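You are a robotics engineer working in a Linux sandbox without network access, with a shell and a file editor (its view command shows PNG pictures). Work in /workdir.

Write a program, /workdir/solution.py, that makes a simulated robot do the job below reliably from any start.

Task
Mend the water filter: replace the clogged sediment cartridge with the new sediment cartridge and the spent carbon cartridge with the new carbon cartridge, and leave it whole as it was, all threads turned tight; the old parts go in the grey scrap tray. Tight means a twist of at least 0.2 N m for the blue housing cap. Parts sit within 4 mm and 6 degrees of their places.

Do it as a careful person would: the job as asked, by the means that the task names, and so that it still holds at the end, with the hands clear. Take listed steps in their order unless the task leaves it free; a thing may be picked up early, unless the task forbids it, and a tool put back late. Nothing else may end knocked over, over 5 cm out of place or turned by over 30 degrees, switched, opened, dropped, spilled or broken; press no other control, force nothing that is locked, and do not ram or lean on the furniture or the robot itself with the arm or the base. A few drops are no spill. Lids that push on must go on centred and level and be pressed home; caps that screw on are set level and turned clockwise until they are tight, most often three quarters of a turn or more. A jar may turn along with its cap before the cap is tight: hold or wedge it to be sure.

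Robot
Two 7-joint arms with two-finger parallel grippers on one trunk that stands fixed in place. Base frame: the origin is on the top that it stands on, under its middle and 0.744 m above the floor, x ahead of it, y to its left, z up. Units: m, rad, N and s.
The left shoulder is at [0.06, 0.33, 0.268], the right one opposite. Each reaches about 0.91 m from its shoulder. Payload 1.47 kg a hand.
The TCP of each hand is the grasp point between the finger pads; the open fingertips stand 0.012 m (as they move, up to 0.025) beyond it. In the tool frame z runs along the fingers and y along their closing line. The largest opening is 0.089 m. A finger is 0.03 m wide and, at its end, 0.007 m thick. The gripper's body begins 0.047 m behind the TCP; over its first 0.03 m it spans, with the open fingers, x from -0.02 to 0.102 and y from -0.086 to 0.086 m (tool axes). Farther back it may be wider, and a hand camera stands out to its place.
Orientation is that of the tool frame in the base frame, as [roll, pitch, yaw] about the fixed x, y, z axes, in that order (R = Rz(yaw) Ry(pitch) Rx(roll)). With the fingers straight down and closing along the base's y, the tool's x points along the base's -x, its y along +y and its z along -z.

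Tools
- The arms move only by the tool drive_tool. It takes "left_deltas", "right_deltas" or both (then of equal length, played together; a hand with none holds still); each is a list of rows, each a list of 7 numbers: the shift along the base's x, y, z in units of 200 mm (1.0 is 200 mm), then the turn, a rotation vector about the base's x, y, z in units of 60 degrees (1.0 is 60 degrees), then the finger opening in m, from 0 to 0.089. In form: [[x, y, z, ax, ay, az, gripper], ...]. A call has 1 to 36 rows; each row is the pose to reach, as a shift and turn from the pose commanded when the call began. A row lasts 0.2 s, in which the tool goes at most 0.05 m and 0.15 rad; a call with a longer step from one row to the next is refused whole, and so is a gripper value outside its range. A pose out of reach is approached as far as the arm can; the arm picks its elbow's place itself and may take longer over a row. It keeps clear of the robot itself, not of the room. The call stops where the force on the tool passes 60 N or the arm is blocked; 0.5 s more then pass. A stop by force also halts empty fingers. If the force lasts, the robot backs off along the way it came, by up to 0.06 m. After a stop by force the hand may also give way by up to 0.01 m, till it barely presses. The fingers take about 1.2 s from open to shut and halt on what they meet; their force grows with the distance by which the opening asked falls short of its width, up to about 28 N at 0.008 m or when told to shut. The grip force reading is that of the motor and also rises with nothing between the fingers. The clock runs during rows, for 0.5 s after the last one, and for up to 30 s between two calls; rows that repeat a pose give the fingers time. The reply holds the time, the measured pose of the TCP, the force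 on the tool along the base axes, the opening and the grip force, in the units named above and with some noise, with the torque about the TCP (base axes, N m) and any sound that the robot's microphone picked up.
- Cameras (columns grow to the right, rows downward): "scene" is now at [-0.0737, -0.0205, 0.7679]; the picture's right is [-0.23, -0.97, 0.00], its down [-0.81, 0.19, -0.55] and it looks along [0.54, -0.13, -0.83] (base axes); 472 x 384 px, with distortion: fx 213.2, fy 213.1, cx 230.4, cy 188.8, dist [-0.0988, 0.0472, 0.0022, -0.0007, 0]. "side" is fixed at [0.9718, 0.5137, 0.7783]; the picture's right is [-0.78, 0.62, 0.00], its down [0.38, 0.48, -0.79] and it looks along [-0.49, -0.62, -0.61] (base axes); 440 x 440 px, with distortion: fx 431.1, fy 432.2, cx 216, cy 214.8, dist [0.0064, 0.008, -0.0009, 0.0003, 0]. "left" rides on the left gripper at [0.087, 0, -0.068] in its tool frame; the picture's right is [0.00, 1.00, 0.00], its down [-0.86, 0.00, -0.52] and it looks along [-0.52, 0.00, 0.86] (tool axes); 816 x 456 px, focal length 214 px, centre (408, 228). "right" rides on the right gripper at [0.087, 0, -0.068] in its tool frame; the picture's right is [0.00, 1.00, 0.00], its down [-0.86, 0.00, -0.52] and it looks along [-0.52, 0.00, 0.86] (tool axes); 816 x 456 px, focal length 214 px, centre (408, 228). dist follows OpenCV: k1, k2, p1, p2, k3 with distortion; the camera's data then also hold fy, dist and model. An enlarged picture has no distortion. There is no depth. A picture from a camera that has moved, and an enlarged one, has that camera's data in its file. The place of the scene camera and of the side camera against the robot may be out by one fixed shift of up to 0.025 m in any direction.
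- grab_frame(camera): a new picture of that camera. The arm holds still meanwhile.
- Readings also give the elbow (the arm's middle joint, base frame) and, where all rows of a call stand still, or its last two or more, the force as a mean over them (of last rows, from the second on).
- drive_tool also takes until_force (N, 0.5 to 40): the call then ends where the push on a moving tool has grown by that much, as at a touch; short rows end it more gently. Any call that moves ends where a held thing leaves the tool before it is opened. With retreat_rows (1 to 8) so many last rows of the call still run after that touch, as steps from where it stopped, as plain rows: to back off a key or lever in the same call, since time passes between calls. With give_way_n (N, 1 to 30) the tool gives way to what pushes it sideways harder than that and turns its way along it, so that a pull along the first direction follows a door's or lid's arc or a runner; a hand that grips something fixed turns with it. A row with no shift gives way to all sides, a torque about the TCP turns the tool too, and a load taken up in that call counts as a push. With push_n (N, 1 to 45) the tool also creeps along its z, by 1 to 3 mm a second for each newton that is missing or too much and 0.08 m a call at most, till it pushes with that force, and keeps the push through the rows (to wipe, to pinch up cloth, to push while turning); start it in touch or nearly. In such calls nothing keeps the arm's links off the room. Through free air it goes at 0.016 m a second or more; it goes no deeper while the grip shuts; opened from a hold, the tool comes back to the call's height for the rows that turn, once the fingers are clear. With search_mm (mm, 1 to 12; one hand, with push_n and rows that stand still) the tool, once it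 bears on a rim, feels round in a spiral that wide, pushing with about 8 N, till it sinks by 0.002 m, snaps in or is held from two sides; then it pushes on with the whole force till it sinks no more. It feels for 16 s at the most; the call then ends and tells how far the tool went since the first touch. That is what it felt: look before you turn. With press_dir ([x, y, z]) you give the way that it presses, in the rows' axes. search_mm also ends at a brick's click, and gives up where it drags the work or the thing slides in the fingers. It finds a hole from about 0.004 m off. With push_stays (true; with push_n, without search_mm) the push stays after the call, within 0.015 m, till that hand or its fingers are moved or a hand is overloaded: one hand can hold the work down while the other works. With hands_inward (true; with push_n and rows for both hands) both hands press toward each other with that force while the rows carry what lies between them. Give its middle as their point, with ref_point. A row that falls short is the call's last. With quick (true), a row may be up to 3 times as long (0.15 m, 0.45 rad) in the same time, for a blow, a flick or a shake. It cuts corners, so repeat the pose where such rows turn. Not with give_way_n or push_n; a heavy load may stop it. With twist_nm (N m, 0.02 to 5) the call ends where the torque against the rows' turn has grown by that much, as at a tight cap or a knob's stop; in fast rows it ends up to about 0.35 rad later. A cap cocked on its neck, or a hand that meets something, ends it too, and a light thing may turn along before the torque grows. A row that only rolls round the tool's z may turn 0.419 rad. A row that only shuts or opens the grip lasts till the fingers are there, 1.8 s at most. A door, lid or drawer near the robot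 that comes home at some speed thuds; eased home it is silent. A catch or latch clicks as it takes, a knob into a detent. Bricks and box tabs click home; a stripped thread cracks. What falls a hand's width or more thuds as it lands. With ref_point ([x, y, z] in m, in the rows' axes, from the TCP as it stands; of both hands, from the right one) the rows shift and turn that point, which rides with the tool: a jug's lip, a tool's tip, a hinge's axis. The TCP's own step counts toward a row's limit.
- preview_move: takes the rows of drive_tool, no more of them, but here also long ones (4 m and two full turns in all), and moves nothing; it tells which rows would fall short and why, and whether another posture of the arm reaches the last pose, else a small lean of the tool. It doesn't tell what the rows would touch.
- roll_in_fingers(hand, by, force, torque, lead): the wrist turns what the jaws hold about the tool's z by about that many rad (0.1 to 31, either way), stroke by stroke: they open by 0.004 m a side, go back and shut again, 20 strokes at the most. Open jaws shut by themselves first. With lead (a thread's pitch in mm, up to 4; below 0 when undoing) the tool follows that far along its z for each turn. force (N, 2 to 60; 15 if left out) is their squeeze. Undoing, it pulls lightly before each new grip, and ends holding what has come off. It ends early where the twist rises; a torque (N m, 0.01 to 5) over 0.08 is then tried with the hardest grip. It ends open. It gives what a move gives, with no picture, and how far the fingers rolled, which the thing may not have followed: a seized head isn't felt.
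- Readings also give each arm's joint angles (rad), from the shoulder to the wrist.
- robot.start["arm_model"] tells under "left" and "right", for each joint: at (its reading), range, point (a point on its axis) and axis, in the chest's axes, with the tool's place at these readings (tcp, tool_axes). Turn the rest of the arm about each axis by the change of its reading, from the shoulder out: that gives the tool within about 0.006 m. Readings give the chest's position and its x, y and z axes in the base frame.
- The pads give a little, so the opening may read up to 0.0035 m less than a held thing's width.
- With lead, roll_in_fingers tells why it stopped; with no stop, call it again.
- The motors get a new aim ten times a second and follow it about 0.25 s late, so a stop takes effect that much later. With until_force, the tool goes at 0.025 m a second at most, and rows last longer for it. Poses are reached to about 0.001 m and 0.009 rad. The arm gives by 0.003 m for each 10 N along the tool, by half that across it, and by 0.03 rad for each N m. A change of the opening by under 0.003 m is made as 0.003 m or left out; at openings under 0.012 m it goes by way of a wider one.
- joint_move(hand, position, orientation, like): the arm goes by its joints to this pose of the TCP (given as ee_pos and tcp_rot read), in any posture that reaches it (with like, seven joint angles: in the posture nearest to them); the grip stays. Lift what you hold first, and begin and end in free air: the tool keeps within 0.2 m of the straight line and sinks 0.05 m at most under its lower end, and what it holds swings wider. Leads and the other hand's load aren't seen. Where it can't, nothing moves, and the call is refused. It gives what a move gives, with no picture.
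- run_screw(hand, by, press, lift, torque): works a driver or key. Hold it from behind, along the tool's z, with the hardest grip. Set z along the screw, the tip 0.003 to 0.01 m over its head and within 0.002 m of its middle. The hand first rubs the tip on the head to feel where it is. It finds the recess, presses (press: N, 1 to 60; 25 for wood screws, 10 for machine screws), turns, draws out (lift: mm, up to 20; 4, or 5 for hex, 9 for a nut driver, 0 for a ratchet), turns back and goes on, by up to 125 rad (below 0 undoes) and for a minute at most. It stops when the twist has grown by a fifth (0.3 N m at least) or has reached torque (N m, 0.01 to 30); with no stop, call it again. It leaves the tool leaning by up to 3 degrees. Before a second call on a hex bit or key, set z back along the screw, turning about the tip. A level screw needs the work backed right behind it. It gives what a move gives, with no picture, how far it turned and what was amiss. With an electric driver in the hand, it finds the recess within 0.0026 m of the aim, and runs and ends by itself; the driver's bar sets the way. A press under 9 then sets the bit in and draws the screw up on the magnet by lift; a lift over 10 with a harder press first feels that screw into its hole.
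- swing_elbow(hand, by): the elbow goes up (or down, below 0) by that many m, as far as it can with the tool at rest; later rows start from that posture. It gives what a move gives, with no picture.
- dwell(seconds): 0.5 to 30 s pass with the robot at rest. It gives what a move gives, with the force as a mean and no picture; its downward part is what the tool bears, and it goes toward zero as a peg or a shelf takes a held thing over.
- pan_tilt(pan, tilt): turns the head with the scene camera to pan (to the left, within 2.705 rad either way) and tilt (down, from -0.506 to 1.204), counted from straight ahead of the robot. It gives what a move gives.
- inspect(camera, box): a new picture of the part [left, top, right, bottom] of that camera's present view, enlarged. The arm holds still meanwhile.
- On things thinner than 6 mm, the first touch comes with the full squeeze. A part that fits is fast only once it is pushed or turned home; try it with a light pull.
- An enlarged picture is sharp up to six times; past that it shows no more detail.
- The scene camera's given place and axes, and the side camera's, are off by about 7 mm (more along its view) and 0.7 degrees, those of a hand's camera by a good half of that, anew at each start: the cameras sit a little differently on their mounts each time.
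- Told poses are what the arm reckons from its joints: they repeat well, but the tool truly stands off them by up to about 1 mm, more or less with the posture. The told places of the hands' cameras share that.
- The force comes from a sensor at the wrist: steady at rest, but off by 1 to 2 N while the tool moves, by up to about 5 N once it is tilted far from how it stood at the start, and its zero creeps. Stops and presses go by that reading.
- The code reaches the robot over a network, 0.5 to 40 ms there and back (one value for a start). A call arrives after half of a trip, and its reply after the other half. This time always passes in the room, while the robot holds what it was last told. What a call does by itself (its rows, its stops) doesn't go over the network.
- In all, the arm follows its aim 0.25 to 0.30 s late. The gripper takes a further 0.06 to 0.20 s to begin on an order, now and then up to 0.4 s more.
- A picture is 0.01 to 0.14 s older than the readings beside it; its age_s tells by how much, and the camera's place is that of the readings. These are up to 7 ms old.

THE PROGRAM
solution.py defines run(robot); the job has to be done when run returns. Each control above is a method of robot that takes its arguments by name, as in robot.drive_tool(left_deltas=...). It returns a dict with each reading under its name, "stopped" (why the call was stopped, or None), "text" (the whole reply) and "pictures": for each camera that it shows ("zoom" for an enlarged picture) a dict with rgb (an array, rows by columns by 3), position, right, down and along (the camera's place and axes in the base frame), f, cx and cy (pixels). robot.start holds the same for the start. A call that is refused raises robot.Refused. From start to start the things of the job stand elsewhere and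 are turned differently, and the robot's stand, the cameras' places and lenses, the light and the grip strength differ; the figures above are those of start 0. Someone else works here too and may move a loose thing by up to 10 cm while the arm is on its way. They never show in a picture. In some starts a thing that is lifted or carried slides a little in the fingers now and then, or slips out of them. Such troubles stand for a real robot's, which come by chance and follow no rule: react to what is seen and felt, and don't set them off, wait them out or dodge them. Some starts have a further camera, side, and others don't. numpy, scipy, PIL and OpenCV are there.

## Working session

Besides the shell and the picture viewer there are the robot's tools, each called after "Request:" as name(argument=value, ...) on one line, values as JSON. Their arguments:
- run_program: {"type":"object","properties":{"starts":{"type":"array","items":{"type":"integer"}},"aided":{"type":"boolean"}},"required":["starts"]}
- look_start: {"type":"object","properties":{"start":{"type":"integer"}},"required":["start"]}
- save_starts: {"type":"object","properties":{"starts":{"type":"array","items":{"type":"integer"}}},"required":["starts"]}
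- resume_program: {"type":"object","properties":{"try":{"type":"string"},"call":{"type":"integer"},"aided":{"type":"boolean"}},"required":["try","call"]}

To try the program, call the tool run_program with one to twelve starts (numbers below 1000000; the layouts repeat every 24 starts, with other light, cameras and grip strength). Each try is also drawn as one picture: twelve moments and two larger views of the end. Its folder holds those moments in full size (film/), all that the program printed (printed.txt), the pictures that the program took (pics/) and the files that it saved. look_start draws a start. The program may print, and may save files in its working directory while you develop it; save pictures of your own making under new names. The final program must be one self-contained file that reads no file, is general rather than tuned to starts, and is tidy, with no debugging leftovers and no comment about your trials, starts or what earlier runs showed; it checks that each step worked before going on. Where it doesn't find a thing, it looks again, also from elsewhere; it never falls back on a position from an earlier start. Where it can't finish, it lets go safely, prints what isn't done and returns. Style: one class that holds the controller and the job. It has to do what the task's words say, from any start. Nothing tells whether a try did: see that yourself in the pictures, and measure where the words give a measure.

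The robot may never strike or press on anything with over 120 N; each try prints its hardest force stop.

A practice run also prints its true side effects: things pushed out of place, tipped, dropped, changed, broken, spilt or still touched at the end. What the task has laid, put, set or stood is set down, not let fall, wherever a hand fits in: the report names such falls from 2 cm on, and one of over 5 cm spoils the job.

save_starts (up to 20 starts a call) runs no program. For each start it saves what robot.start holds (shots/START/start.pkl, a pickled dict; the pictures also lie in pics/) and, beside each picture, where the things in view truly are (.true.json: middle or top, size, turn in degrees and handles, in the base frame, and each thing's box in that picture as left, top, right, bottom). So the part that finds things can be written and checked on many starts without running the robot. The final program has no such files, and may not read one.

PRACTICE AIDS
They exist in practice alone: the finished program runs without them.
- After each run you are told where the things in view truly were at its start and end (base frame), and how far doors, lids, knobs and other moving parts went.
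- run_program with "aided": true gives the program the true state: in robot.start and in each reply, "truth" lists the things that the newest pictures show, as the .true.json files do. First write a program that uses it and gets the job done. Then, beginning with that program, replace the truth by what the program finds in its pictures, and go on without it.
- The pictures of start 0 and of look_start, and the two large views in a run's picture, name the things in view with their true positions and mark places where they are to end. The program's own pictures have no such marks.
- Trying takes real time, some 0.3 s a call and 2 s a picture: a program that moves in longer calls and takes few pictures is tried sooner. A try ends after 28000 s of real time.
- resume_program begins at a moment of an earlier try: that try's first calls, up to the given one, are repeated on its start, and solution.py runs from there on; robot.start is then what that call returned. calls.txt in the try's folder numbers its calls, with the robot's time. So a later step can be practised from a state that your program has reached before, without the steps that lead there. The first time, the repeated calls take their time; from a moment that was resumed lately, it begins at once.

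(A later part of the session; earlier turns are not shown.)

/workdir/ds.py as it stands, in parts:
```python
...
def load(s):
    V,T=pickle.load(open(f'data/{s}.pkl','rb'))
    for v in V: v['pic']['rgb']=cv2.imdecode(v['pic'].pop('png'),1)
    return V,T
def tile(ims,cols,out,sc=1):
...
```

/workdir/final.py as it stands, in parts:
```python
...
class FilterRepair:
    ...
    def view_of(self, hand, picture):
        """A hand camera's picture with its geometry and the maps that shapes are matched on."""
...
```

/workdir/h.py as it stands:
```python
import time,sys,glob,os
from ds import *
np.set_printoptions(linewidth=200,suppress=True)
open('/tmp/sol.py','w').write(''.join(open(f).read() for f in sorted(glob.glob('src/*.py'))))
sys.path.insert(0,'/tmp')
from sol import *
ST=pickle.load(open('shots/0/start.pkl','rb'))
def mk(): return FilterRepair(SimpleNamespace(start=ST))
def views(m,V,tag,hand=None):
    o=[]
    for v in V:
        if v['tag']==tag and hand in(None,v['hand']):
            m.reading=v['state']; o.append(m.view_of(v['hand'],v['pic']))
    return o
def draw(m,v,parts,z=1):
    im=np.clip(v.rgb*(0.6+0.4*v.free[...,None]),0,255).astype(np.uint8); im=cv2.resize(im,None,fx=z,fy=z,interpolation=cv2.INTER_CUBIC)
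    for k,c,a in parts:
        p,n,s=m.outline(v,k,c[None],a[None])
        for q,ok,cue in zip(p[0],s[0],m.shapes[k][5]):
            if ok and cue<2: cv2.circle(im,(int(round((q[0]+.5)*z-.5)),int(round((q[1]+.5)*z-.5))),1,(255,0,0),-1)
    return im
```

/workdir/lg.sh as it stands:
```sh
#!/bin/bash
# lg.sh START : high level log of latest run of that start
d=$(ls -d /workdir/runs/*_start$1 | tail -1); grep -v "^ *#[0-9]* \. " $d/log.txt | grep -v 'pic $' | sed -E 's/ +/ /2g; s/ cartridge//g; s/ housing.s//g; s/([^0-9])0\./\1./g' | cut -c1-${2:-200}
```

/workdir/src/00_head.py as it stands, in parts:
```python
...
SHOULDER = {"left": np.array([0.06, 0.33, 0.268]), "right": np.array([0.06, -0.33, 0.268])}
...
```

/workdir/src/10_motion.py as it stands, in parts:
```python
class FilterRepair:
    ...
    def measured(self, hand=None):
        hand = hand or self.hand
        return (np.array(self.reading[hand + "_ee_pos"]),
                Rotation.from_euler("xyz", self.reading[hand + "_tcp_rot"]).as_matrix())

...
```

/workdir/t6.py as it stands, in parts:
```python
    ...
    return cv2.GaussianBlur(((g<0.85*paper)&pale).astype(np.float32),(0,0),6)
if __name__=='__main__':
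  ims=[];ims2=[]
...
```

```bash
cd /workdir && python3 -c "
import json,glob
for f in glob.glob('shots/0/pics/*scene*.true.json')+glob.glob('shots/0/*scene*.true.json'):
    d=json.load(open(f)); print(json.dumps(d)[:2500])
"; ./lg.sh 0 170 | head -120
```

```text
{"time_s": 0.0, "things": [{"name": "three stage water filter", "centre": [0.454, -0.224, 0.057], "size": [0.271, 0.115, 0.122], "yaw": 2.0, "tilt": 0, "foot_top_z": [-0.004, 0.118], "box": [227, 146, 270, 210]}, {"name": "new sediment cartridge", "centre": [0.141, -0.199, 0.066], "size": [0.044, 0.044, 0.12], "yaw": 45.0, "tilt": 0, "foot_top_z": [0.006, 0.126], "box": [258, 232, 276, 256]}, {"name": "new carbon cartridge", "centre": [0.182, -0.122, 0.066], "size": [0.044, 0.044, 0.12], "yaw": 56.0, "tilt": 0, "foot_top_z": [0.006, 0.126], "box": [233, 225, 248, 251]}, {"name": "resin cartridge", "centre": [0.533, -0.233, 0.087], "size": [0.044, 0.044, 0.12], "yaw": 2.0, "tilt": 0, "foot_top_z": [0.027, 0.147], "box": [239, 155, 243, 166]}, {"name": "blue housing cap", "centre": [0.364, -0.238, 0.141], "size": [0.065, 0.065, 0.068], "yaw": 2.0, "tilt": 0, "foot_top_z": [0.107, 0.175], "box": [249, 166, 269, 189]}, {"name": "blue housing cap", "centre": [0.449, -0.236, 0.141], "size": [0.065, 0.065, 0.068], "yaw": 2.0, "tilt": 0, "foot_top_z": [0.107, 0.175], "box": [242, 149, 261, 172]}, {"name": "blue housing cap", "centre": [0.533, -0.233, 0.141], "size": [0.065, 0.065, 0.068], "yaw": 2.0, "tilt": 0, "foot_top_z": [0.107, 0.175], "box": [237, 134, 254, 155]}, {"name": "clogged sediment cartridge", "centre": [0.364, -0.238, 0.087], "size": [0.044, 0.044, 0.12], "yaw": 2.0, "tilt": 0, "foot_top_z": [0.027, 0.147], "box": [251, 187, 262, 197]}, {"name": "spent carbon cartridge", "centre": [0.449, -0.236, 0.087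], "size": [0.044, 0.044, 0.12], "yaw": 2.0, "tilt": 0, "foot_top_z": [0.027, 0.147], "box": [244, 171, 250, 181]}, {"name": "filter scrap", "top": [0.763, -0.177, 0.0], "size": [0.196, 0.243], "yaw": -9.0}, {"name": "water filter leaflet", "centre": [0.505, 0.115, 0.072], "size": [0.42, 0.193, 0.265], "yaw": 51.0, "tilt": 99, "foot_top_z": [-0.043, 0.187], "box": [112, 121, 226, 230]}, {"name": "cartridge board", "centre": [0.204, -0.217, 0.001], "size": [0.13, 0.224, 0.01], "yaw": 1.0, "tilt": 0, "foot_top_z": [-0.004, 0.006], "box": [230, 211, 297, 257]}]}
> survey
 #4 pic TRUE three stage [.454, -.224, .057]y2t0 new sediment[.141, -.199, .066]y45t0 new carbon c[.182, -.122, .066]y56t0 resin cartri[.533, -.233, .087]y2t0 blue housin
 #17 pic TRUE grey scrap t[.763, -.177, .014]y-9t0
 #19 pic TRUE bo[.204, -.217, .001]y1t0
 = calibrate -> True s1.005 z-.0054 (9.4s)
 = orient_filter -> [-.8985,.3701] [ .4488 -.2357 6.3109] (.0s)
 = find_tray -> solid[ .756 -.176 .013] (.5s)
 = search <new carbon None [. . 1.]> -> [[.6905,[ .1774 -.1257 .0557],[.0025 .0044 1. ]],[.6307,[ .1581 -.1391 .0673],[.3482 .2639 .8995]],[.1587,[ .1543 -.154 .0559],[.3
 = search <new sediment None [. . 1.]> -> [[.5569,[ .1483 -.1448 .0626],[.4517 .3132 .8354]],[.3894,[ .0774 -.2684 .0583],[.6242 .678 .3882]],[.3225,[ .0446 -.2429 .066 ]
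> prepare 0
 > locate <new sediment [ .1483 -.1448 .0626] [.45 .31 .84]>
  !! locate: there is no free way for the arm
Trouble: there is no free way for the arm.
> recover
> prepare 0
 > locate <new sediment [ .1483 -.1448 .0626] [.45 .31 .84]>
  !! locate: there is no free way for the arm
Trouble: there is no free way for the arm.
> recover
> prepare 0
 > locate <new sediment [ .1483 -.1448 .0626] [.45 .31 .84]>
  !! locate: there is no free way for the arm
Trouble: there is no free way for the arm.
> recover
> prepare 0
 > locate <new sediment [ .1483 -.1448 .0626] [.45 .31 .84]>
  !! locate: there is no free way for the arm
Trouble: there is no free way for the arm.
> recover
> prepare 0
 > locate <new sediment [ .1483 -.1448 .0626] [.45 .31 .84]>
  !! locate: there is no free way for the arm
Trouble: there is no free way for the arm.
> recover
> prepare 0
 > locate <new sediment [ .1483 -.1448 .0626] [.45 .31 .84]>
  !! locate: there is no free way for the arm
Trouble: there is no free way for the arm.
> recover
> prepare 1
 > locate <new carbon [ .1774 -.1257 .0557] [. . 1.]>
  = search <new carbon [ .1774 -.1257 .0557] [. . 1.]> [ .1774 -.1257 .0557] -> [[.6818,[ .1811 -.1217 .069 ],[.0032 .0037 1. ]],[.6743,[ .1812 -.1225 .0706],[-.0102 .003
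  = polish <new carbon [ .1815 -.1218 .0657] [. . 1.]> -> .5790 (.1s)
> open_housing 0
 > unscrew <sediment cap [ .3641 -.238 .1403] [. . 1.]>
  = refit_filter -> True [ .4485 -.2358 6.3124] (.5s)
  = refit_filter -> True [ .4485 -.2357 6.3112] (.7s)
  = comes_away -> False (.0s)
  = comes_away -> False (.0s)
  = comes_away -> False (.0s)
  = comes_away -> True (.0s)
  #96 pic TRUE blue housing[.364, -.239, .156]y-24t0
  = slide_of V hold([. . .0419],[-. -. -1.]) [. . .] -> [-.0017 -.0009 .0209] (.1s)
  #99 pic TRUE blue housing[.364, -.239, .216]y-24t0
  = slide_of V hold([. . .0419],[-. -. -1.]) [-.0017 -.0009 .0209] -> [-.0029 -.0003 .0399] (.1s)
 > set_down <lambda>
   #103 pic TRUE blue housing[.176, .052, .077]y-37t0
   = slide_of V hold([. . .0419],[-. -. -1.]) [-.0017 -.0009 .0209] -> [-.0019 .0021 .0192] (.1s)
  = carry_to <lambda> -> [[[.1759 .0521 .0736],z[-. . -1.]],.0646] (.6s)
  = lower [[.1759 .0521 .0736],z[-. . -1.]] .0200 -> .0011 (.0s)
  #109 pic TRUE blue housing[.177, .052, .031]y-37t0
  = score_of .7574 -> .7574 (.0s)
> scrap_old 0
 > take <clogged sediment [ .3639 -.2381 .086 ] [. . 1.]> tray_goals
  = refit_filter -> True [ .4481 -.2358 6.3114] (.4s)
  = plan <clogged sediment [ .3634 -.2382 .086 ] [. . 1.]> -> plan(hold([-.0093 . .0604],[ .199 -. -.98 ]) open .068 [[ .3606 -.2389 .1471],z[ .19 .05 -.98]]) (.8s)
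  > pick plan(hold([-.0093 . .0604],[ .199 -. -.98 ]) open .068 [[ .3606 -.2389 .1471],z[ .19 .05 -.98]]) [V,V]
   = refit_filter -> True [ .448 -.236 6.3115] (.6s)
   = slide_of V hold([-.0093 . .0604],[ .199 -. -.98 ]) [. . .] -> [-.0017 .0006 -.0066] (.1s)
   #124 pic TRUE clogged sedi[.364, -.238, .199]y2t0
   = slide_of V hold([-.0093 . .0604],[ .199 -. -.98 ]) [-.0017 .0006 -.0066] -> [-.0011 .0006 .0192] (.1s)
 > set_down tray_goals
   #127 pic TRUE clogged sedi[.749, -.22, .11]y1t0
   = slide_of V hold([-.0093 . .0604],[ .199 -. -.98 ]) [-.0017 .0006 -.0066] -> [-.0012 .0007 .0175] (.1s)
   = find_tray [ .756 -.176 .0126] -> solid[ .764 -.18 .013] (.3s)
  = carry_to tray_goals -> [[[ .7451 -.221 .1199],z[ .19 .05 -.98]],.0684] (.8s)
  = lower [[ .7451 -.221 .1199],z[ .19 .05 -.98]] .0200 -> .0001 (.0s)
  #133 pic TRUE clogged sedi[.749, -.219, .06]y1t0
  = score_of .8027 -> .8027 (.0s)
> insert_new 0
 > take <new sediment [ .1483 -.1448 .0626] [.45 .31 .84]> <lambda>
  > locate <new sediment [ .1483 -.1448 .0626] [.45 .31 .84]>
   = search <new sediment [ .1483 -.1448 .0626] [.45 .31 .84]> [ .1483 -.1448 .0626] -> [[.6539,[ .1375 -.2003 .0669],[.0471 .024 .9986]],[.3621,[ .3537 -.2188 .088 ],[-.
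   !! locate: there is no free way for the arm
Trouble: there is no free way for the arm.
> recover
> insert_new 0
 > take <new sediment [ .1375 -.2003 .0669] [.05 .02 1. ]> <lambda>
  > locate <new sediment [ .1375 -.2003 .0669] [.05 .02 1. ]>
   !! locate: there is no free way for the arm
Trouble: there is no free way for the arm.
> recover
> insert_new 0
 > take <new sediment [ .1375 -.2003 .0669] [.05 .02 1. ]> <lambda>
  > locate <new sediment [ .1375 -.2003 .0669] [.05 .02 1. ]>
   = search <new sediment [ .1375 -.2003 .0669] [.05 .02 1. ]> [ .1375 -.2003 .0669] -> [[.7579,[ .1388 -.1992 .0667],[ .034 -.0015 .9994]],[.4362,[ .209 -.1067 .0722],[-
   = polish <new sediment [ .1403 -.1995 .067 ] [ . -. 1.]> -> .6513 (.1s)
   #151 preview right hand would fall short: row 11, 12, 13, 14, 15, 16, 17, 18, 19, 20 (row 11: the arm would meet the robot's body; short by .002 m and 1.658 rad; anoth
   #152 preview right hand would fall short: row 15, 16, 17, 18, 19 (row 15: the arm would meet the robot's body; short by .005 m and .768 rad; another posture of the arm
   #153 preview right hand would fall short: row 14, 15, 16, 17, 18 (row 14: the arm would meet the robot's body; short by .006 m and .768 rad; another posture of the arm
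   #154 preview right hand would fall short: row 11, 12, 13, 14, 15, 16, 17, 18, 19, 20, 21, 22 (row 11: the arm would meet the robot's body; short by .004 m and 2.67 rad
   #155 preview right hand would fall short: row 11, 12, 13, 14, 15, 16, 17, 18 (row 11: the arm would meet the robot's body; short by .003 m and 1.99 rad; another postur
   #156 preview right hand would fall short: row 15, 16, 17, 18, 19 (row 15: the arm would meet the robot's body; short by .004 m and .489 rad; another posture of the arm
   #157 preview right hand would fall short: row 15, 16, 17, 18, 19, 20 (row 15: the arm would meet the robot's body; short by .007 m and .733 rad; another posture of the
   #159 preview left hand would fall short: row 11, 12, 13, 14, 15, 16, 17, 18, 19, 20 (row 11: the arm would meet the robot's body; short by .01 m and .873 rad; another 
  = plan <new sediment [ .1403 -.1995 .067 ] [ . -. 1.]> -> plan(hold([.0192 . .0598],[-.389 -. -.921]) open .068 [[ .1457 -.2009 .1295],z[-.38 .1 -.92]]) (3.0s)
  > pick plan(hold([.0192 . .0598],[-.389 -. -.921]) open .068 [[ .1457 -.2009 .1295],z[-.38 .1 -.92]]) [V,V]
   = polish <new sediment [ .1404 -.1996 .0668] [-. . 1.]> -> .7121 (.2s)
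   = slide_of V hold([.0192 . .0598],[-.389 -. -.921]) [. . .] -> [-.0014 .0014 .0084] (.1s)
   #170 pic TRUE new sediment[.108, -.223, .068]y46t32
   = slide_of V hold([.0192 . .0598],[-.389 -. -.921]) [-.0014 .0014 .0084] -> [-.0011 .0007 .0418] (.1s)
  !! carry_to: the new sediment slipped out of the fingers
Trouble: the new sediment slipped out of the fingers.
> recover
> insert_new 0
 > take <new sediment [ .1407 -.1999 .0346] [. . 1.]> <lambda>
  > locate <new sediment [ .1407 -.1999 .0346] [. . 1.]>
   #177 pic TRUE new sediment[-.013, -.076, .018]y106t90
   = search <new sediment [ .1407 -.1999 .0346] [. . 1.]> [ .1407 -.1999 .0346] -> [[.5194,[-.0146 -.0764 .0213],[ .9612 .2676 -.0669]],[.5191,[-.0139 -.0764 .0248],[ .96
   !! locate: there is no free way for the arm
```

```bash
cd /workdir && awk '/#160/{f=1} f{print; n++} n>32{exit}' runs/013_start0/log.txt | cut -c1-260; ls runs/013_start0 runs/013_start0/pics | head -70
```

```text
   #160 . l t299.4 p[0.3834, 0.5284, 0.4203] psi-0.000 F[0.6, -0.2, 0.0] T[0.04, 0.1, 0.0] w0.0888 g0.1 ez0.56   
  = plan <new sediment cartridge [ 0.1403 -0.1995  0.067 ] [ 0. -0.  1.]> -> plan(hold([0.0192 0.     0.0598],[-0.389 -0.    -0.921]) open 0.068 [[ 0.1457 -0.2009  0.1295],z[-0.38  0.1  -0.92]])   (3.0s)
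  > pick plan(hold([0.0192 0.     0.0598],[-0.389 -0.    -0.921]) open 0.068 [[ 0.1457 -0.2009  0.1295],z[-0.38  0.1  -0.92]]) [V,V]
   #162 . r t303.9 p[0.1458, -0.201, 0.1939] psi-1.234 F[0.0, -0.3, 0.4] T[0.04, -0.04, -0.01] w0.0888 g0.1 ez0.46   
   #163 pic 
   = polish <new sediment cartridge [ 0.1404 -0.1996  0.0668] [-0.  0.  1.]> -> 0.7121   (0.2s)
   #164 . r t305.4 p[0.1461, -0.201, 0.1942] psi-1.232 F[0.2, -0.2, 0.2] T[0.02, -0.01, 0.0] w0.068 g0.1 ez0.46   
   #165 . r t308.6 p[0.1458, -0.2012, 0.1295] psi-1.233 F[0.2, -0.1, 0.2] T[0.01, 0.02, 0.0] w0.068 g0.1 ez0.48 {'until_force': 5}  
   #166 . r t310.3 p[0.1458, -0.2012, 0.1294] psi-1.233 F[0.1, -0.2, 0.4] T[0.02, 0.02, -0.01] w0.0436 g26.9 ez0.48   
   #167 pic 
   = slide_of V hold([0.0192 0.     0.0598],[-0.389 -0.    -0.921]) [0. 0. 0.] -> [-0.0014  0.0014  0.0084]   (0.1s)
   #168 . r t311.8 p[0.1456, -0.2012, 0.1446] psi-1.234 F[0.4, -0.5, -1.2] T[0.06, 0.06, -0.02] w0.0436 g26.8 ez0.47 {'until_force': 9}  
   #169 . r t313.1 p[0.1456, -0.2011, 0.1796] psi-1.234 F[0.0, -0.1, -0.2] T[0.01, 0.0, 0.0] w0.0408 g1.1 ez0.46   
   #170 pic TRUE new sediment[0.108, -0.223, 0.068]y46t32
   = slide_of V hold([0.0192 0.     0.0598],[-0.389 -0.    -0.921]) [-0.0014  0.0014  0.0084] -> [-0.0011  0.0007  0.0418]   (0.1s)
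  #172 . r t314.2 p[0.1459, -0.2012, 0.1869] psi-1.232 F[0.0, -0.4, -0.5] T[0.05, 0.01, -0.02] w0.0 g14.9 ez0.46  STOP stopped in row 1 (right hand): the held thing left the tool; the commanded pose is now the measured one 
  !! carry_to: the new sediment cartridge slipped out of the fingers
Trouble: the new sediment cartridge slipped out of the fingers.
> recover
 #173 . r t316.3 p[0.146, -0.2011, 0.1868] psi-1.232 F[0.0, -0.5, -0.5] T[0.07, 0.02, -0.02] w0.0596 g0.0 ez0.46   
 #174 . r t317.9 p[0.145, -0.2012, 0.2518] psi-1.237 F[0.1, -0.3, -0.3] T[0.04, 0.02, -0.01] w0.0596 g0.1 ez0.46   
 #175 . r t321.4 p[0.1451, -0.2013, 0.2517] psi-1.236 F[0.2, -0.3, -0.3] T[0.04, 0.03, -0.01] w0.0596 g0.0 ez0.46 {'seconds': 3}  
> insert_new 0
 > take <new sediment cartridge [ 0.1407 -0.1999  0.0346] [0. 0. 1.]> <lambda>
  > locate <new sediment cartridge [ 0.1407 -0.1999  0.0346] [0. 0. 1.]>
   #176 . r t323.7 p[0.1708, -0.1635, 0.2696] psi-2.101 F[0.0, 0.0, 0.0] T[0.0, -0.01, 0.01] w0.0888 g0.0 ez0.46   
   #177 pic TRUE new sediment[-0.013, -0.076, 0.018]y106t90
   #178 . r t328.4 p[0.1651, -0.16, 0.2699] psi0.304 F[-0.1, 0.0, 0.1] T[0.0, -0.03, 0.0] w0.0888 g0.1 ez0.45   
   #179 . r t331.9 p[0.1601, -0.1571, 0.2691] psi2.101 F[0.0, 0.0, -0.3] T[-0.01, -0.01, 0.01] w0.0888 g0.0 ez0.39   
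   #180 pic 
   = search <new sediment cartridge [ 0.1407 -0.1999  0.0346] [0. 0. 1.]> [ 0.1407 -0.1999  0.0346] -> [[0.5194,[-0.0146 -0.0764  0.0213],[ 0.9612  0.2676 -0.0669]],[0.5191,[-0.0139 -0.0764  0.0248],[ 0.9617  0.2595 -0.0887]],[0.3772,[ 0.3553 -0.2309  0.0999],
   #181 . r t336.1 p[0.1811, -0.0838, 0.189] psi0.711 F[0.1, 0.4, -0.3] T[-0.04, 0.0, 0.03] w0.0888 g0.1 ez0.41   
   #182 pic 
runs/013_start0:
calls.txt
data.pkl
film
film.png
log.txt
pics
printed.txt
solution.py

runs/013_start0/pics:
000_left.json
000_left.png
000_right.json
000_right.png
000_scene.json
000_scene.png
000_side.json
000_side.png
005_left.json
005_left.png
008_left.json
008_left.png
010_left.json
010_left.png
012_left.json
012_left.png
016_right.json
016_right.png
018_right.json
018_right.png
021_right.json
021_right.png
023_right.json
023_right.png
026_right.json
026_right.png
028_right.json
028_right.png
033_right.json
033_right.png
036_right.json
036_right.png
041_right.json
041_right.png
043_right.json
043_right.png
048_right.json
048_right.png
051_right.json
051_right.png
056_right.json
056_right.png
058_right.json
058_right.png
063_right.json
063_right.png
066_right.json
066_right.png
070_right.json
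070_right.png
074_right.json
074_right.png
076_right.json
076_right.png
080_right.json
080_right.png
082_right.json
082_right.png
117_right.json
```

```bash
cd /workdir && ./lg.sh 2 190 | grep -v "tighten" | awk '!s[$0]++' | head -130; tail -5 runs/013_start2/printed.txt
```

```text
> survey
 #4 pic TRUE three stage [.616, .029, .057]y85t0 new sediment[.591, -.412, .017]y1t90 new carbon c[.592, -.155, .034]y173t72 resin cartri[.634, .108, .088]y85t0 blue housing[.62, -.065, .143
 #6 pic TRUE grey scrap t[.545, .332, .013]y104t0
 #15 pic TRUE bo[.581, -.278, .0]y93t0
 = calibrate -> True s1.024 z-.0032 (5.9s)
 = orient_filter -> [-.6191,.3649] [.6265 .0209 7.7745] (.0s)
 = find_tray -> solid[.54 .328 .015] (.4s)
 = search <new carbon None [. . 1.]> -> [[.4778,[ .5931 -.1559 .0363],[-.0742 .957 .2805]],[.4776,[ .5926 -.1558 .0364],[-.094 .9524 .2899]],[.4764,[ .5928 -.1551 .0367],[-.0926 .9518 .2924]
 = search <new sediment None [. . 1.]> -> [[.4832,[ .5923 -.4119 .0188],[-.0399 .9989 .0227]],[.2640,[.6472 .0104 .0825],[-.0749 .1602 .9842]],[.2597,[ .0974 -.1644 .0403],[ .0829 -.9194 .38
> prepare 0
 > locate <new sediment [ .5923 -.4119 .0188] [-.04 1. .02]>
  = search <new sediment [ .5923 -.4119 .0188] [-.04 1. .02]> [ .5923 -.4119 .0188] -> [[.5354,[ .591 -.413 .0197],[-.0282 .9989 .0373]],[.5278,[ .5911 -.4132 .02 ],[-.023 .9997 .0087]],[.26
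  = polish <new sediment [ .591 -.413 .0177] [-.02 1. .01]> -> .5400 (.1s)
 > restand <new sediment [ .591 -.413 .0177] [-.02 1. .01]> [V,V,V] [ .6196 -.0651 .0899]
  = plan <new sediment [ .591 -.413 .0177] [-.02 1. .01]> -> plan(hold([.0147 . .0285],[-.717 -. -.697]) open .069 [[ .5905 -.3826 .0282],z[ .01 -.69 -.72]]) (2.7s)
  > pick plan(hold([.0147 . .0285],[-.717 -. -.697]) open .069 [[ .5905 -.3826 .0282],z[ .01 -.69 -.72]]) [V,V,V]
   = polish <new sediment [ .591 -.4128 .0178] [-.02 1. .01]> -> .3348 (.2s)
   = slide_of V hold([.0147 . .0285],[-.717 -. -.697]) [. . .] -> [ .0001 .0016 -.0201] (.1s)
   #35 pic TRUE new sediment[.591, -.413, .067]y1t90
   = slide_of V hold([.0147 . .0285],[-.717 -. -.697]) [ .0001 .0016 -.0201] -> [ .0157 .0268 -.3407] (.1s)
  > set_down <lambda>
    #39 pic TRUE new sediment[.528, -.297, .139]y58t161
    = slide_of V hold([.0242 . .0575],[-.461 . -.887]) [ .0001 .0016 -.0201] -> [ .0006 .0012 -.0229] (.1s)
   = carry_to <lambda> -> [[[ .529 -.296 .1204],z[-.46 . -.89]],.0692] (.3s)
   = lower [[ .529 -.296 .1204],z[-.46 . -.89]] .0200 -> -.0187 (.0s)
   !! set_down: the new sediment did not come to rest where it should
Trouble: the new sediment did not come to rest where it should.
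> recover
 #44 pic TRUE new sediment[.528, -.296, .148]y58t161
 = slide_of V hold([.0242 . .0575],[-.461 . -.887]) [ .0001 .0016 -.0201] -> [ .0005 .0016 -.0218] (.1s)
 > set_down <lambda>
   = slide_of V hold([.0242 . .0575],[-.461 . -.887]) [ .0001 .0016 -.0201] -> [-. .0014 -.019 ] (.1s)
  = carry_to <lambda> -> [[[ .529 -.296 .1204],z[-.46 . -.89]],.0692] (.2s)
  = lower [[ .529 -.296 .1204],z[-.46 . -.89]] .0200 -> -.0188 (.0s)
  !! set_down: the new sediment did not come to rest where it should
 = slide_of V hold([.0242 . .0575],[-.461 . -.887]) [ .0001 .0016 -.0201] -> [ .0001 .0012 -.0233] (.1s)
   = slide_of V hold([.0242 . .0575],[-.461 . -.887]) [ .0001 .0016 -.0201] -> [ .0004 .0013 -.0221] (.1s)
  = lower [[ .529 -.296 .1204],z[-.46 . -.89]] .0200 -> -.0189 (.0s)
 = slide_of V hold([.0242 . .0575],[-.461 . -.887]) [ .0001 .0016 -.0201] -> [ .0005 .0013 -.0237] (.1s)
   = slide_of V hold([.0242 . .0575],[-.461 . -.887]) [ .0001 .0016 -.0201] -> [ . .0014 -.0204] (.1s)
  = lower [[ .529 -.296 .1204],z[-.46 . -.89]] .0200 -> -.0187 (.0s)
 > locate <new sediment [ .591 -.4128 .0178] [-.02 1. .01]>
  #68 pic TRUE new sediment[.516, -.254, .182]y75t133
  #70 pic TRUE new sediment[.477, -.409, .161]y66t110
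  #72 pic TRUE new sediment[.528, -.552, .182]y40t133
  = search <new sediment [ .591 -.4128 .0178] [-.02 1. .01]> [ .591 -.4128 .0178] -> [[.3362,[ .4085 -.3948 .081 ],[-.2481 .6544 -.7143]],[.2551,[ .3932 -.4139 .0582],[-.1087 .7799 -.6164]],
  #74 pic TRUE new sediment[.395, -.557, .214]y68t133
  #76 pic TRUE new sediment[.323, -.383, .196]y24t113
  #78 pic TRUE new sediment[.301, -.292, .213]y115t133
  = search <new sediment [ .4085 -.3948 .081 ] [-.25 .65 -.71]> [ .4085 -.3948 .081 ] -> [[.1741,[ .5672 -.3957 .0306],[-.1472 .9742 -.1713]],[.1740,[ .5516 -.5444 .083 ],[-.0315 -.0002 .999
  = search <new sediment [ .4085 -.3948 .081 ] [-.25 .65 -.71]> [ .4085 -.3948 .081 ] -> [[.1728,[ .5231 -.3342 .0279],[ .9841 -.0235 .1763]],[.1697,[ .5686 -.3949 .0296],[-.162 .9758 -.1468
  !! locate: there is no free way for the arm
Trouble: there is no free way for the arm.
 #86 pic TRUE new sediment[.339, -.557, .018]y91t90
 = slide_of V hold([.0242 . .0575],[-.461 . -.887]) [ .0001 .0016 -.0201] -> [ .0004 .0005 -.0179] (.1s)
   = slide_of V hold([.0242 . .0575],[-.461 . -.887]) [ .0001 .0016 -.0201] -> [-.0024 .0026 -.0055] (.1s)
  = carry_to <lambda> -> [[[ .3879 -.32 .12 ],z[-.47 . -.88]],.0692] (.2s)
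  = lower [[ .3879 -.32 .12 ],z[-.47 . -.88]] .0200 -> -.0197 (.0s)
 = slide_of V hold([.0224 . .0581],[-.474 . -.88 ]) [ .0001 .0016 -.0201] -> [-.0002 .0009 -.0151] (.1s)
   = slide_of V hold([.0224 . .0581],[-.474 . -.88 ]) [ .0001 .0016 -.0201] -> [-.0008 .0042 -.0212] (.1s)
  = carry_to <lambda> -> [[[ .3898 -.32 .1218],z[-.47 . -.88]],.0692] (.2s)
  = lower [[ .3898 -.32 .1218],z[-.47 . -.88]] .0200 -> -.0202 (.0s)
 = slide_of V hold([.0214 . .0607],[-.473 . -.881]) [ .0001 .0016 -.0201] -> [.0016 .0007 .0051] (.1s)
   = slide_of V hold([.0241 . .0592],[-.495 . -.869]) [ .0001 .0016 -.0201] -> [ .0005 .0026 -.0231] (.1s)
  = carry_to <lambda> -> [[[ .3884 -.32 .1216],z[-.5 . -.87]],.0692] (.2s)
  = lower [[ .3884 -.32 .1216],z[-.5 . -.87]] .0200 -> -.0202 (.0s)
 > locate <new sediment [ .4085 -.3948 .081 ] [-.25 .65 -.71]>
  = search <new sediment [ .4085 -.3948 .081 ] [-.25 .65 -.71]> [ .4085 -.3948 .081 ] -> [[.2236,[ .3353 -.5282 .0191],[ .9996 -.0077 -.0274]],[.2220,[ .3357 -.5278 .0197],[ .9993 .0072 -.03
  = search <new sediment [ .3353 -.5282 .0191] [ 1. -.01 -.03]> [ .3353 -.5282 .0191] -> [[.5843,[ .3396 -.5586 .0181],[ .9998 .0128 -.0118]],[.5838,[ .3389 -.5583 .0192],[ .9999 .017 -.0029
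  = polish <new sediment [ .3399 -.5576 .0202] [1. .02 .01]> -> .5322 (.1s)
 > restand <new sediment [ .3399 -.5576 .0202] [1. .02 .01]> [V,V,V] [ .6196 -.0651 .0899]
  = plan <new sediment [ .3399 -.5576 .0202] [1. .02 .01]> -> plan(hold([.0147 . .0285],[-.717 -. -.697]) open .069 [[ .3094 -.5583 .0301],z[ .7 .02 -.71]]) (2.9s)
  > pick plan(hold([.0147 . .0285],[-.717 -. -.697]) open .069 [[ .3094 -.5583 .0301],z[ .7 .02 -.71]]) [V,V,V]
   = polish <new sediment [ .3399 -.5579 .02 ] [1. .02 .01]> -> .2451 (.2s)
   = slide_of V hold([.0147 . .0285],[-.717 -. -.697]) [. . .] -> [-.0029 -.002 .001 ] (.1s)
   #133 pic TRUE new sediment[.339, -.557, .068]y92t90
   = slide_of V hold([.0147 . .0285],[-.717 -. -.697]) [-.0029 -.002 .001 ] -> [-.0002 -.0157 -.0844] (.1s)
    #136 pic TRUE new sediment[.404, -.308, .1]y60t176
    = slide_of V hold([.0158 . .016 ],[-.655 . -.755]) [-.0029 -.002 .001 ] -> [-.0027 .0019 -.0199] (.1s)
   = carry_to <lambda> -> [[[ .4167 -.308 .084 ],z[-.64 . -.77]],.0692] (.5s)
   = lower [[ .4167 -.308 .084 ],z[-.64 . -.77]] .0200 -> .0052 (.0s)
   #142 pic TRUE new sediment[.413, -.308, .056]y59t180
   = score_of .5610 -> .5610 (.0s)
> prepare 1
 > locate <new carbon [ .5931 -.1559 .0363] [-.07 .96 .28]>
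  = search <new carbon [ .5931 -.1559 .0363] [-.07 .96 .28]> [ .5931 -.1559 .0363] -> [[.6425,[ .5918 -.1562 .0354],[-.0852 .9468 .3103]],[.6401,[ .5908 -.1555 .0359],[-.0892 .947 .3085]],[.
  = polish <new carbon [ .593 -.1564 .035 ] [-.08 .95 .31]> -> .5559 (.1s)
 > restand <new carbon [ .593 -.1564 .035 ] [-.08 .95 .31]> [V,V,V] [.6265 .0209 .0899]
  = plan <new carbon [ .593 -.1564 .035 ] [-.08 .95 .31]> -> None (1.9s)
  !! restand: no hand can grip the new carbon where it is
Trouble: no hand can grip the new carbon where it is.
 > locate <new carbon [ .593 -.1564 .035 ] [-.08 .95 .31]>
  = search <new carbon [ .593 -.1564 .035 ] [-.08 .95 .31]> [ .593 -.1564 .035 ] -> [[.6465,[ .5917 -.156 .0364],[-.0785 .9455 .3162]],[.6461,[ .5928 -.157 .0347],[-.0766 .9513 .2986]],[.645
  = polish <new carbon [ .5932 -.1564 .0351] [-.08 .95 .31]> -> .3270 (.1s)
 > restand <new carbon [ .5932 -.1564 .0351] [-.08 .95 .31]> [V,V,V] [.6265 .0209 .0899]
  = plan <new carbon [ .5932 -.1564 .0351] [-.08 .95 .31]> -> None (1.9s)
  = plan <new carbon [ .5932 -.1564 .0351] [-.08 .95 .31]> -> None (2.0s)
 > locate <new carbon [ .5932 -.1564 .0351] [-.08 .95 .31]>
  = search <new carbon [ .5932 -.1564 .0351] [-.08 .95 .31]> [ .5932 -.1564 .0351] -> [[.6582,[ .5921 -.1568 .0354],[-.0781 .952 .2961]],[.6503,[ .5921 -.1574 .0341],[-.0794 .9543 .2881]],[.
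  = polish <new carbon [ .593 -.1563 .0347] [-.08 .95 .31]> -> .5577 (.1s)
 > restand <new carbon [ .593 -.1563 .0347] [-.08 .95 .31]> [V,V,V] [.6265 .0209 .0899]
  = plan <new carbon [ .593 -.1563 .0347] [-.08 .95 .31]> -> None (2.1s)
 > locate <new carbon [ .593 -.1563 .0347] [-.08 .95 .31]>
  = search <new carbon [ .593 -.1563 .0347] [-.08 .95 .31]> [ .593 -.1563 .0347] -> [[.6445,[ .5929 -.1567 .0344],[-.0801 .9531 .2919]],[.6389,[ .5935 -.1572 .0351],[-.0796 .9575 .2771]],[.6
  = polish <new carbon [ .5931 -.1564 .035 ] [-.08 .95 .31]> -> .3230 (.1s)
 > restand <new carbon [ .5931 -.1564 .035 ] [-.08 .95 .31]> [V,V,V] [.6265 .0209 .0899]
  = plan <new carbon [ .5931 -.1564 .035 ] [-.08 .95 .31]> -> None (2.1s)
  = plan <new carbon [ .5931 -.1564 .035 ] [-.08 .95 .31]> -> None (2.0s)
 > locate <new carbon [ .5931 -.1564 .035 ] [-.08 .95 .31]>
  = search <new carbon [ .5931 -.1564 .035 ] [-.08 .95 .31]> [ .5931 -.1564 .035 ] -> [[.6435,[ .5928 -.1565 .0344],[-.0879 .9524 .2921]],[.6428,[ .5926 -.1564 .0338],[-.0809 .956 .2821]],[.
  = polish <new carbon [ .5929 -.1562 .0343] [-.08 .95 .31]> -> .5559 (.1s)
 > restand <new carbon [ .5929 -.1562 .0343] [-.08 .95 .31]> [V,V,V] [.6265 .0209 .0899]
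  = plan <new carbon [ .5929 -.1562 .0343] [-.08 .95 .31]> -> None (2.0s)
 > locate <new carbon [ .5929 -.1562 .0343] [-.08 .95 .31]>
  = search <new carbon [ .5929 -.1562 .0343] [-.08 .95 .31]> [ .5929 -.1562 .0343] -> [[.6471,[ .5914 -.1564 .0357],[-.0768 .9453 .317 ]],[.6444,[ .5923 -.1569 .0346],[-.0711 .9523 .2968]],[
  = polish <new carbon [ .5929 -.1566 .0347] [-.08 .95 .31]> -> .3321 (.1s)
 > restand <new carbon [ .5929 -.1566 .0347] [-.08 .95 .31]> [V,V,V] [.6265 .0209 .0899]
  = plan <new carbon [ .5929 -.1566 .0347] [-.08 .95 .31]> -> None (2.0s)
> open_housing 0
 > unscrew <sediment cap [ .6196 -.0651 .1452] [. . 1.]>
  = refit_filter -> True [.6272 .0204 7.7738] (.5s)
  = refit_filter -> True [.6271 .0204 7.7726] (.9s)
  = comes_away -> False (.0s)
  = comes_away -> True (.0s)
  #211 pic TRUE blue housing[.62, -.065, .149]y-107t0
  = slide_of V hold([. . .0422],[-. -. -1.]) [. . .] -> [-.0013 -.0028 .0288] (.1s)
  !! unscrew: the sediment cap is stuck
Trouble: the sediment cap is stuck.
 > unscrew <sediment cap [ .6201 -.0656 .1449] [. . 1.]>
  = refit_filter -> True [.6271 .0205 7.7764] (.5s)
ouble: no hand can grip the new carbon cartridge where it is. | Trouble: no hand can grip the new carbon cartridge where it is. | Trouble: no hand can grip the new carbon cartridge where it is. | Trouble: no hand can grip the new carbon cartridge where it is. | Trouble: no hand can grip the new carbon cartridge where it is. | Trouble: the sediment housing's cap is stuck. | Trouble: the sediment housing's cap does not come tight. | Trouble: the sediment housing's cap does not come tight. | Trouble: the sediment housing's cap does not come tight. | Trouble: the sediment housing's cap does not come tight. | Trouble: the sediment housing's cap does not come tight. | EXC n.py",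 line 1554, in f |  sim 1320.7 wall 1617
```

```bash
cd /workdir && cat m2.py ds.py; ls runs/013_start2/pics/*.png | head -30 | xargs -n1 basename | tr '\n' ' '; python3 m2.py v/a.png 2 0.9 runs/013_start2/pics/0{32,35,39}_right.png runs/013_start2/pics/133_right.png
```

```text
import sys,cv2,numpy as np
out=sys.argv[1]; cols=int(sys.argv[2]); sc=float(sys.argv[3]); fs=sys.argv[4:]
ims=[cv2.imread(f) for f in fs]
ims=[cv2.resize(i,None,fx=sc,fy=sc,interpolation=cv2.INTER_AREA if sc<1 else cv2.INTER_CUBIC) for i in ims]
H=max(i.shape[0] for i in ims); W=max(i.shape[1] for i in ims)
o=[]
for f,i in zip(fs,ims):
    c=np.zeros((H,W,3),np.uint8); c[:i.shape[0],:i.shape[1]]=i
    cv2.putText(c,f.split('/')[-1][:-4],(3,12),0,0.45,(0,255,255),1); o.append(c)
while len(o)%cols: o.append(o[0]*0)
cv2.imwrite(out,np.vstack([np.hstack(o[i:i+cols]) for i in range(0,len(o),cols)]))
import pickle,cv2,numpy as np,glob
ALL=sorted(int(f[5:-4]) for f in glob.glob('data/*.pkl'))
def load(s):
    V,T=pickle.load(open(f'data/{s}.pkl','rb'))
    for v in V: v['pic']['rgb']=cv2.imdecode(v['pic'].pop('png'),1)
    return V,T
def tile(ims,cols,out,sc=1):
    ims=[cv2.resize(i,None,fx=sc,fy=sc,interpolation=cv2.INTER_AREA) for i in ims]
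    ims=[np.dstack([i]*3) if i.ndim==2 else i for i in ims]
    H=max(i.shape[0] for i in ims); W=max(i.shape[1] for i in ims); o=[]
    for i in ims:
        c=np.zeros((H,W,3),np.uint8); c[:i.shape[0],:i.shape[1]]=i; o.append(c)
    while len(o)%cols: o.append(o[0]*0)
    cv2.imwrite(out,np.vstack([np.hstack(o[i:i+cols]) for i in range(0,len(o),cols)])[:,:,::-1])
000_left.png 000_right.png 000_scene.png 000_side.png 005_left.png 008_left.png 010_left.png 012_left.png 016_right.png 018_right.png 021_right.png 023_right.png 026_right.png 028_right.png 031_right.png 035_right.png 040_right.png 043_right.png 048_right.png 054_right.png 057_right.png 064_right.png 067_right.png 073_right.png 076_right.png 082_right.png 084_right.png 086_right.png 089_right.png 091_right.png [ WARN:0@0.007] global loadsave.cpp:275 findDecoder imread_('runs/013_start2/pics/032_right.png'): can't open/read file: check file path/integrity
[ WARN:0@0.018] global loadsave.cpp:275 findDecoder imread_('runs/013_start2/pics/039_right.png'): can't open/read file: check file path/integrity
[ WARN:0@0.018] global loadsave.cpp:275 findDecoder imread_('runs/013_start2/pics/133_right.png'): can't open/read file: check file path/integrity
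Traceback (most recent call last):
  File "/workdir/m2.py", line 4, in <module>
    ims=[cv2.resize(i,None,fx=sc,fy=sc,interpolation=cv2.INTER_AREA if sc<1 else cv2.INTER_CUBIC) for i in ims]
         ~~~~~~~~~~^^^^^^^^^^^^^^^^^^^^^^^^^^^^^^^^^^^^^^^^^^^^^^^^^^^^^^^^^^^^^^^^^^^^^^^^^^^^^^
cv2.error: OpenCV(4.12.0) /io/opencv/modules/imgproc/src/resize.cpp:4208: error: (-215:Assertion failed) !ssize.empty() in function 'resize'
```

```bash
cd /workdir && cat > rp.py <<'E'
from h import *
def run_of(s,r=None):
    d=sorted(glob.glob(f'runs/{r or "*"}_start{s}'))[-1]
    V,M=pickle.load(open(d+'/data.pkl','rb'))
    return {v['n']:v for v in V},M
def rgb(v):
    if 'rgb' not in v['pic']: v['pic']['rgb']=cv2.imdecode(v['pic']['png'],1)
    return v['pic']['rgb']
def job(V,M,n):
    m=mk(); v=V[n]; rgb(v)
    for k,x in {**pickle.loads(v['job']),**M}.items(): setattr(m,k,x)
    m.caps,m.new,m.old=m.parts[:3],m.parts[3:5],m.parts[5:]
    m.reading=v['state']; m.aim={h:m.measured(h) for h in SHOULDER}
    return m
def view(m,V,n):
    v=V[n]; rgb(v); r=m.reading; m.reading=v['state']; o=m.view_of(v['hand'],v['pic']); m.reading=r; return o
def lab(im,t):
    im=im.copy(); cv2.putText(im,str(t),(4,18),0,0.6,(255,255,0),2); return im
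if __name__=='__main__':
    s=sys.argv[1]; V,M=run_of(*s.split('@'))
    tile([lab(rgb(V[int(n)]),n) for n in sys.argv[4:]],int(sys.argv[2]),'v/a.png',float(sys.argv[3]))
E
python3 -c "
from rp import *
V,M=run_of(2); print(list(V)[:50])"; python3 rp.py 2 2 0.9 32 35 39 133
```

```text
[4, 6, 8, 10, 13, 15, 17, 19, 21, 23, 25, 28, 32, 35, 39, 44, 47, 52, 55, 60, 63, 68, 70, 72, 74, 76, 78, 80, 82, 84, 86, 89, 94, 97, 102, 105, 110, 112, 114, 116, 119, 122, 126, 130, 133, 136, 142, 144, 146, 148]
```

View /workdir/v/a.png

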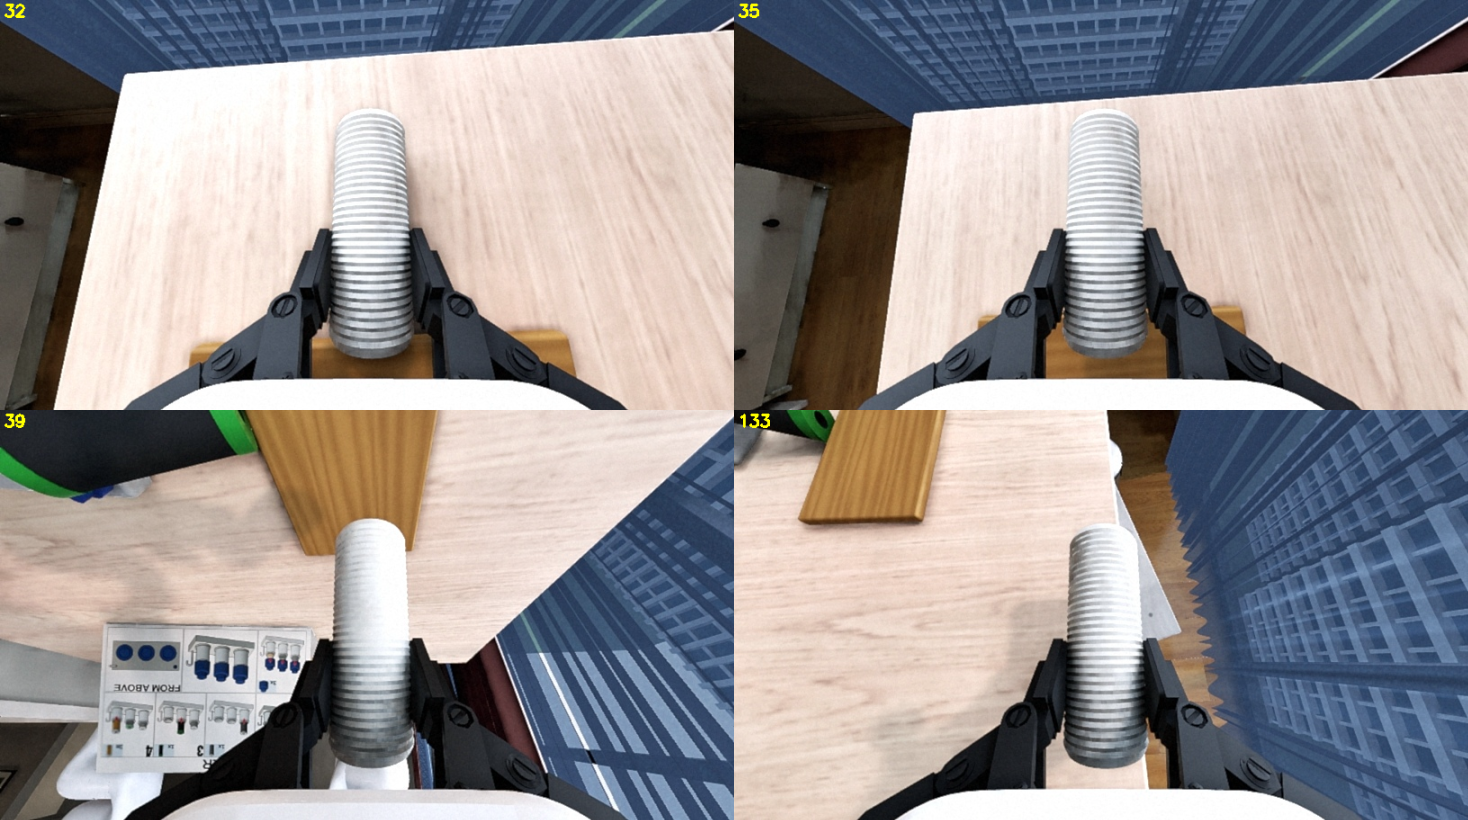

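```bash
cd /workdir && grep -n "fell short" runs/013_start19/log.txt | head -3; awk '/#138 /{f=1} f{print; n++} n>50{exit}' runs/013_start19/log.txt | sed -E 's/stopped in //; s/ T\[[^]]*\]//' | cut -c1-200; python3 rp.py 0 3 0.6 163 177 182
```

```text
175:  !! unscrew: the arm fell short of its aim
176:Trouble: the arm fell short of its aim.
191:  !! unscrew: the arm fell short of its aim
  #138 pic 
  #139 . l t280.5 p[0.6984, 0.0855, 0.2494] psi-0.621 F[0.2, 0.8, 0.4] w0.0887 g0.0 ez0.45   
  #140 pic 
  = refit_filter -> True [0.6425 0.0589 7.9773]  (0.6s)
  #141 . l t285.6 p[0.6119, -0.0004, 0.2446] psi-2.301 F[-0.5, 0.0, -0.2] w0.0887 g0.2 ez0.39   
  !! unscrew: the arm fell short of its aim
Trouble: the arm fell short of its aim.
> recover
 #142 . l t286.8 p[0.612, 0.0005, 0.2441] psi-2.298 F[-0.3, 0.1, 0.1] w0.0887 g0.1 ez0.39   
 #143 . l t287.6 p[0.6121, 0.0013, 0.2484] psi-2.301 F[-0.2, 0.2, -0.1] w0.0887 g0.0 ez0.40   
> open_housing 0
 > unscrew <sediment housing's cap [ 0.6528 -0.024   0.1498] [0. 0. 1.]>
  #144 . l t292.1 p[0.5024, 0.4383, 0.3703] psi-0.654 F[-0.4, 0.1, 0.5] w0.0887 g0.0 ez0.50   
  #145 . l t294.3 p[0.3835, 0.5291, 0.4194] psi0.001 F[0.1, 0.1, 0.2] w0.0887 g0.0 ez0.51   
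  #146 . r t295.0 p[0.3841, -0.5288, 0.4196] psi-0.001 F[0.2, 0.3, -0.3] w0.0679 g0.1 ez0.56   
  #147 . l t298.8 p[0.5671, 0.0699, 0.2495] psi-0.632 F[0.1, 1.1, 0.5] w0.0887 g0.0 ez0.50   
  #148 pic 
  #149 . l t300.7 p[0.6987, 0.0852, 0.2493] psi-0.614 F[-0.1, 0.7, 0.3] w0.0887 g0.0 ez0.45   
  #150 pic 
  = refit_filter -> True [0.6423 0.059  7.9793]  (0.6s)
  #151 . l t305.9 p[0.6117, -0.0004, 0.2445] psi-2.299 F[-0.2, 0.0, 0.2] w0.0887 g0.0 ez0.39   
  !! unscrew: the arm fell short of its aim
Trouble: the arm fell short of its aim.
> recover
 #152 . l t307.1 p[0.6125, 0.0006, 0.2441] psi-2.294 F[0.0, 0.2, 0.2] w0.0887 g0.2 ez0.39   
 #153 . l t307.8 p[0.6127, 0.0018, 0.2484] psi-2.296 F[0.0, 0.3, 0.2] w0.0887 g0.0 ez0.39   
FAILED open_housing 0
```

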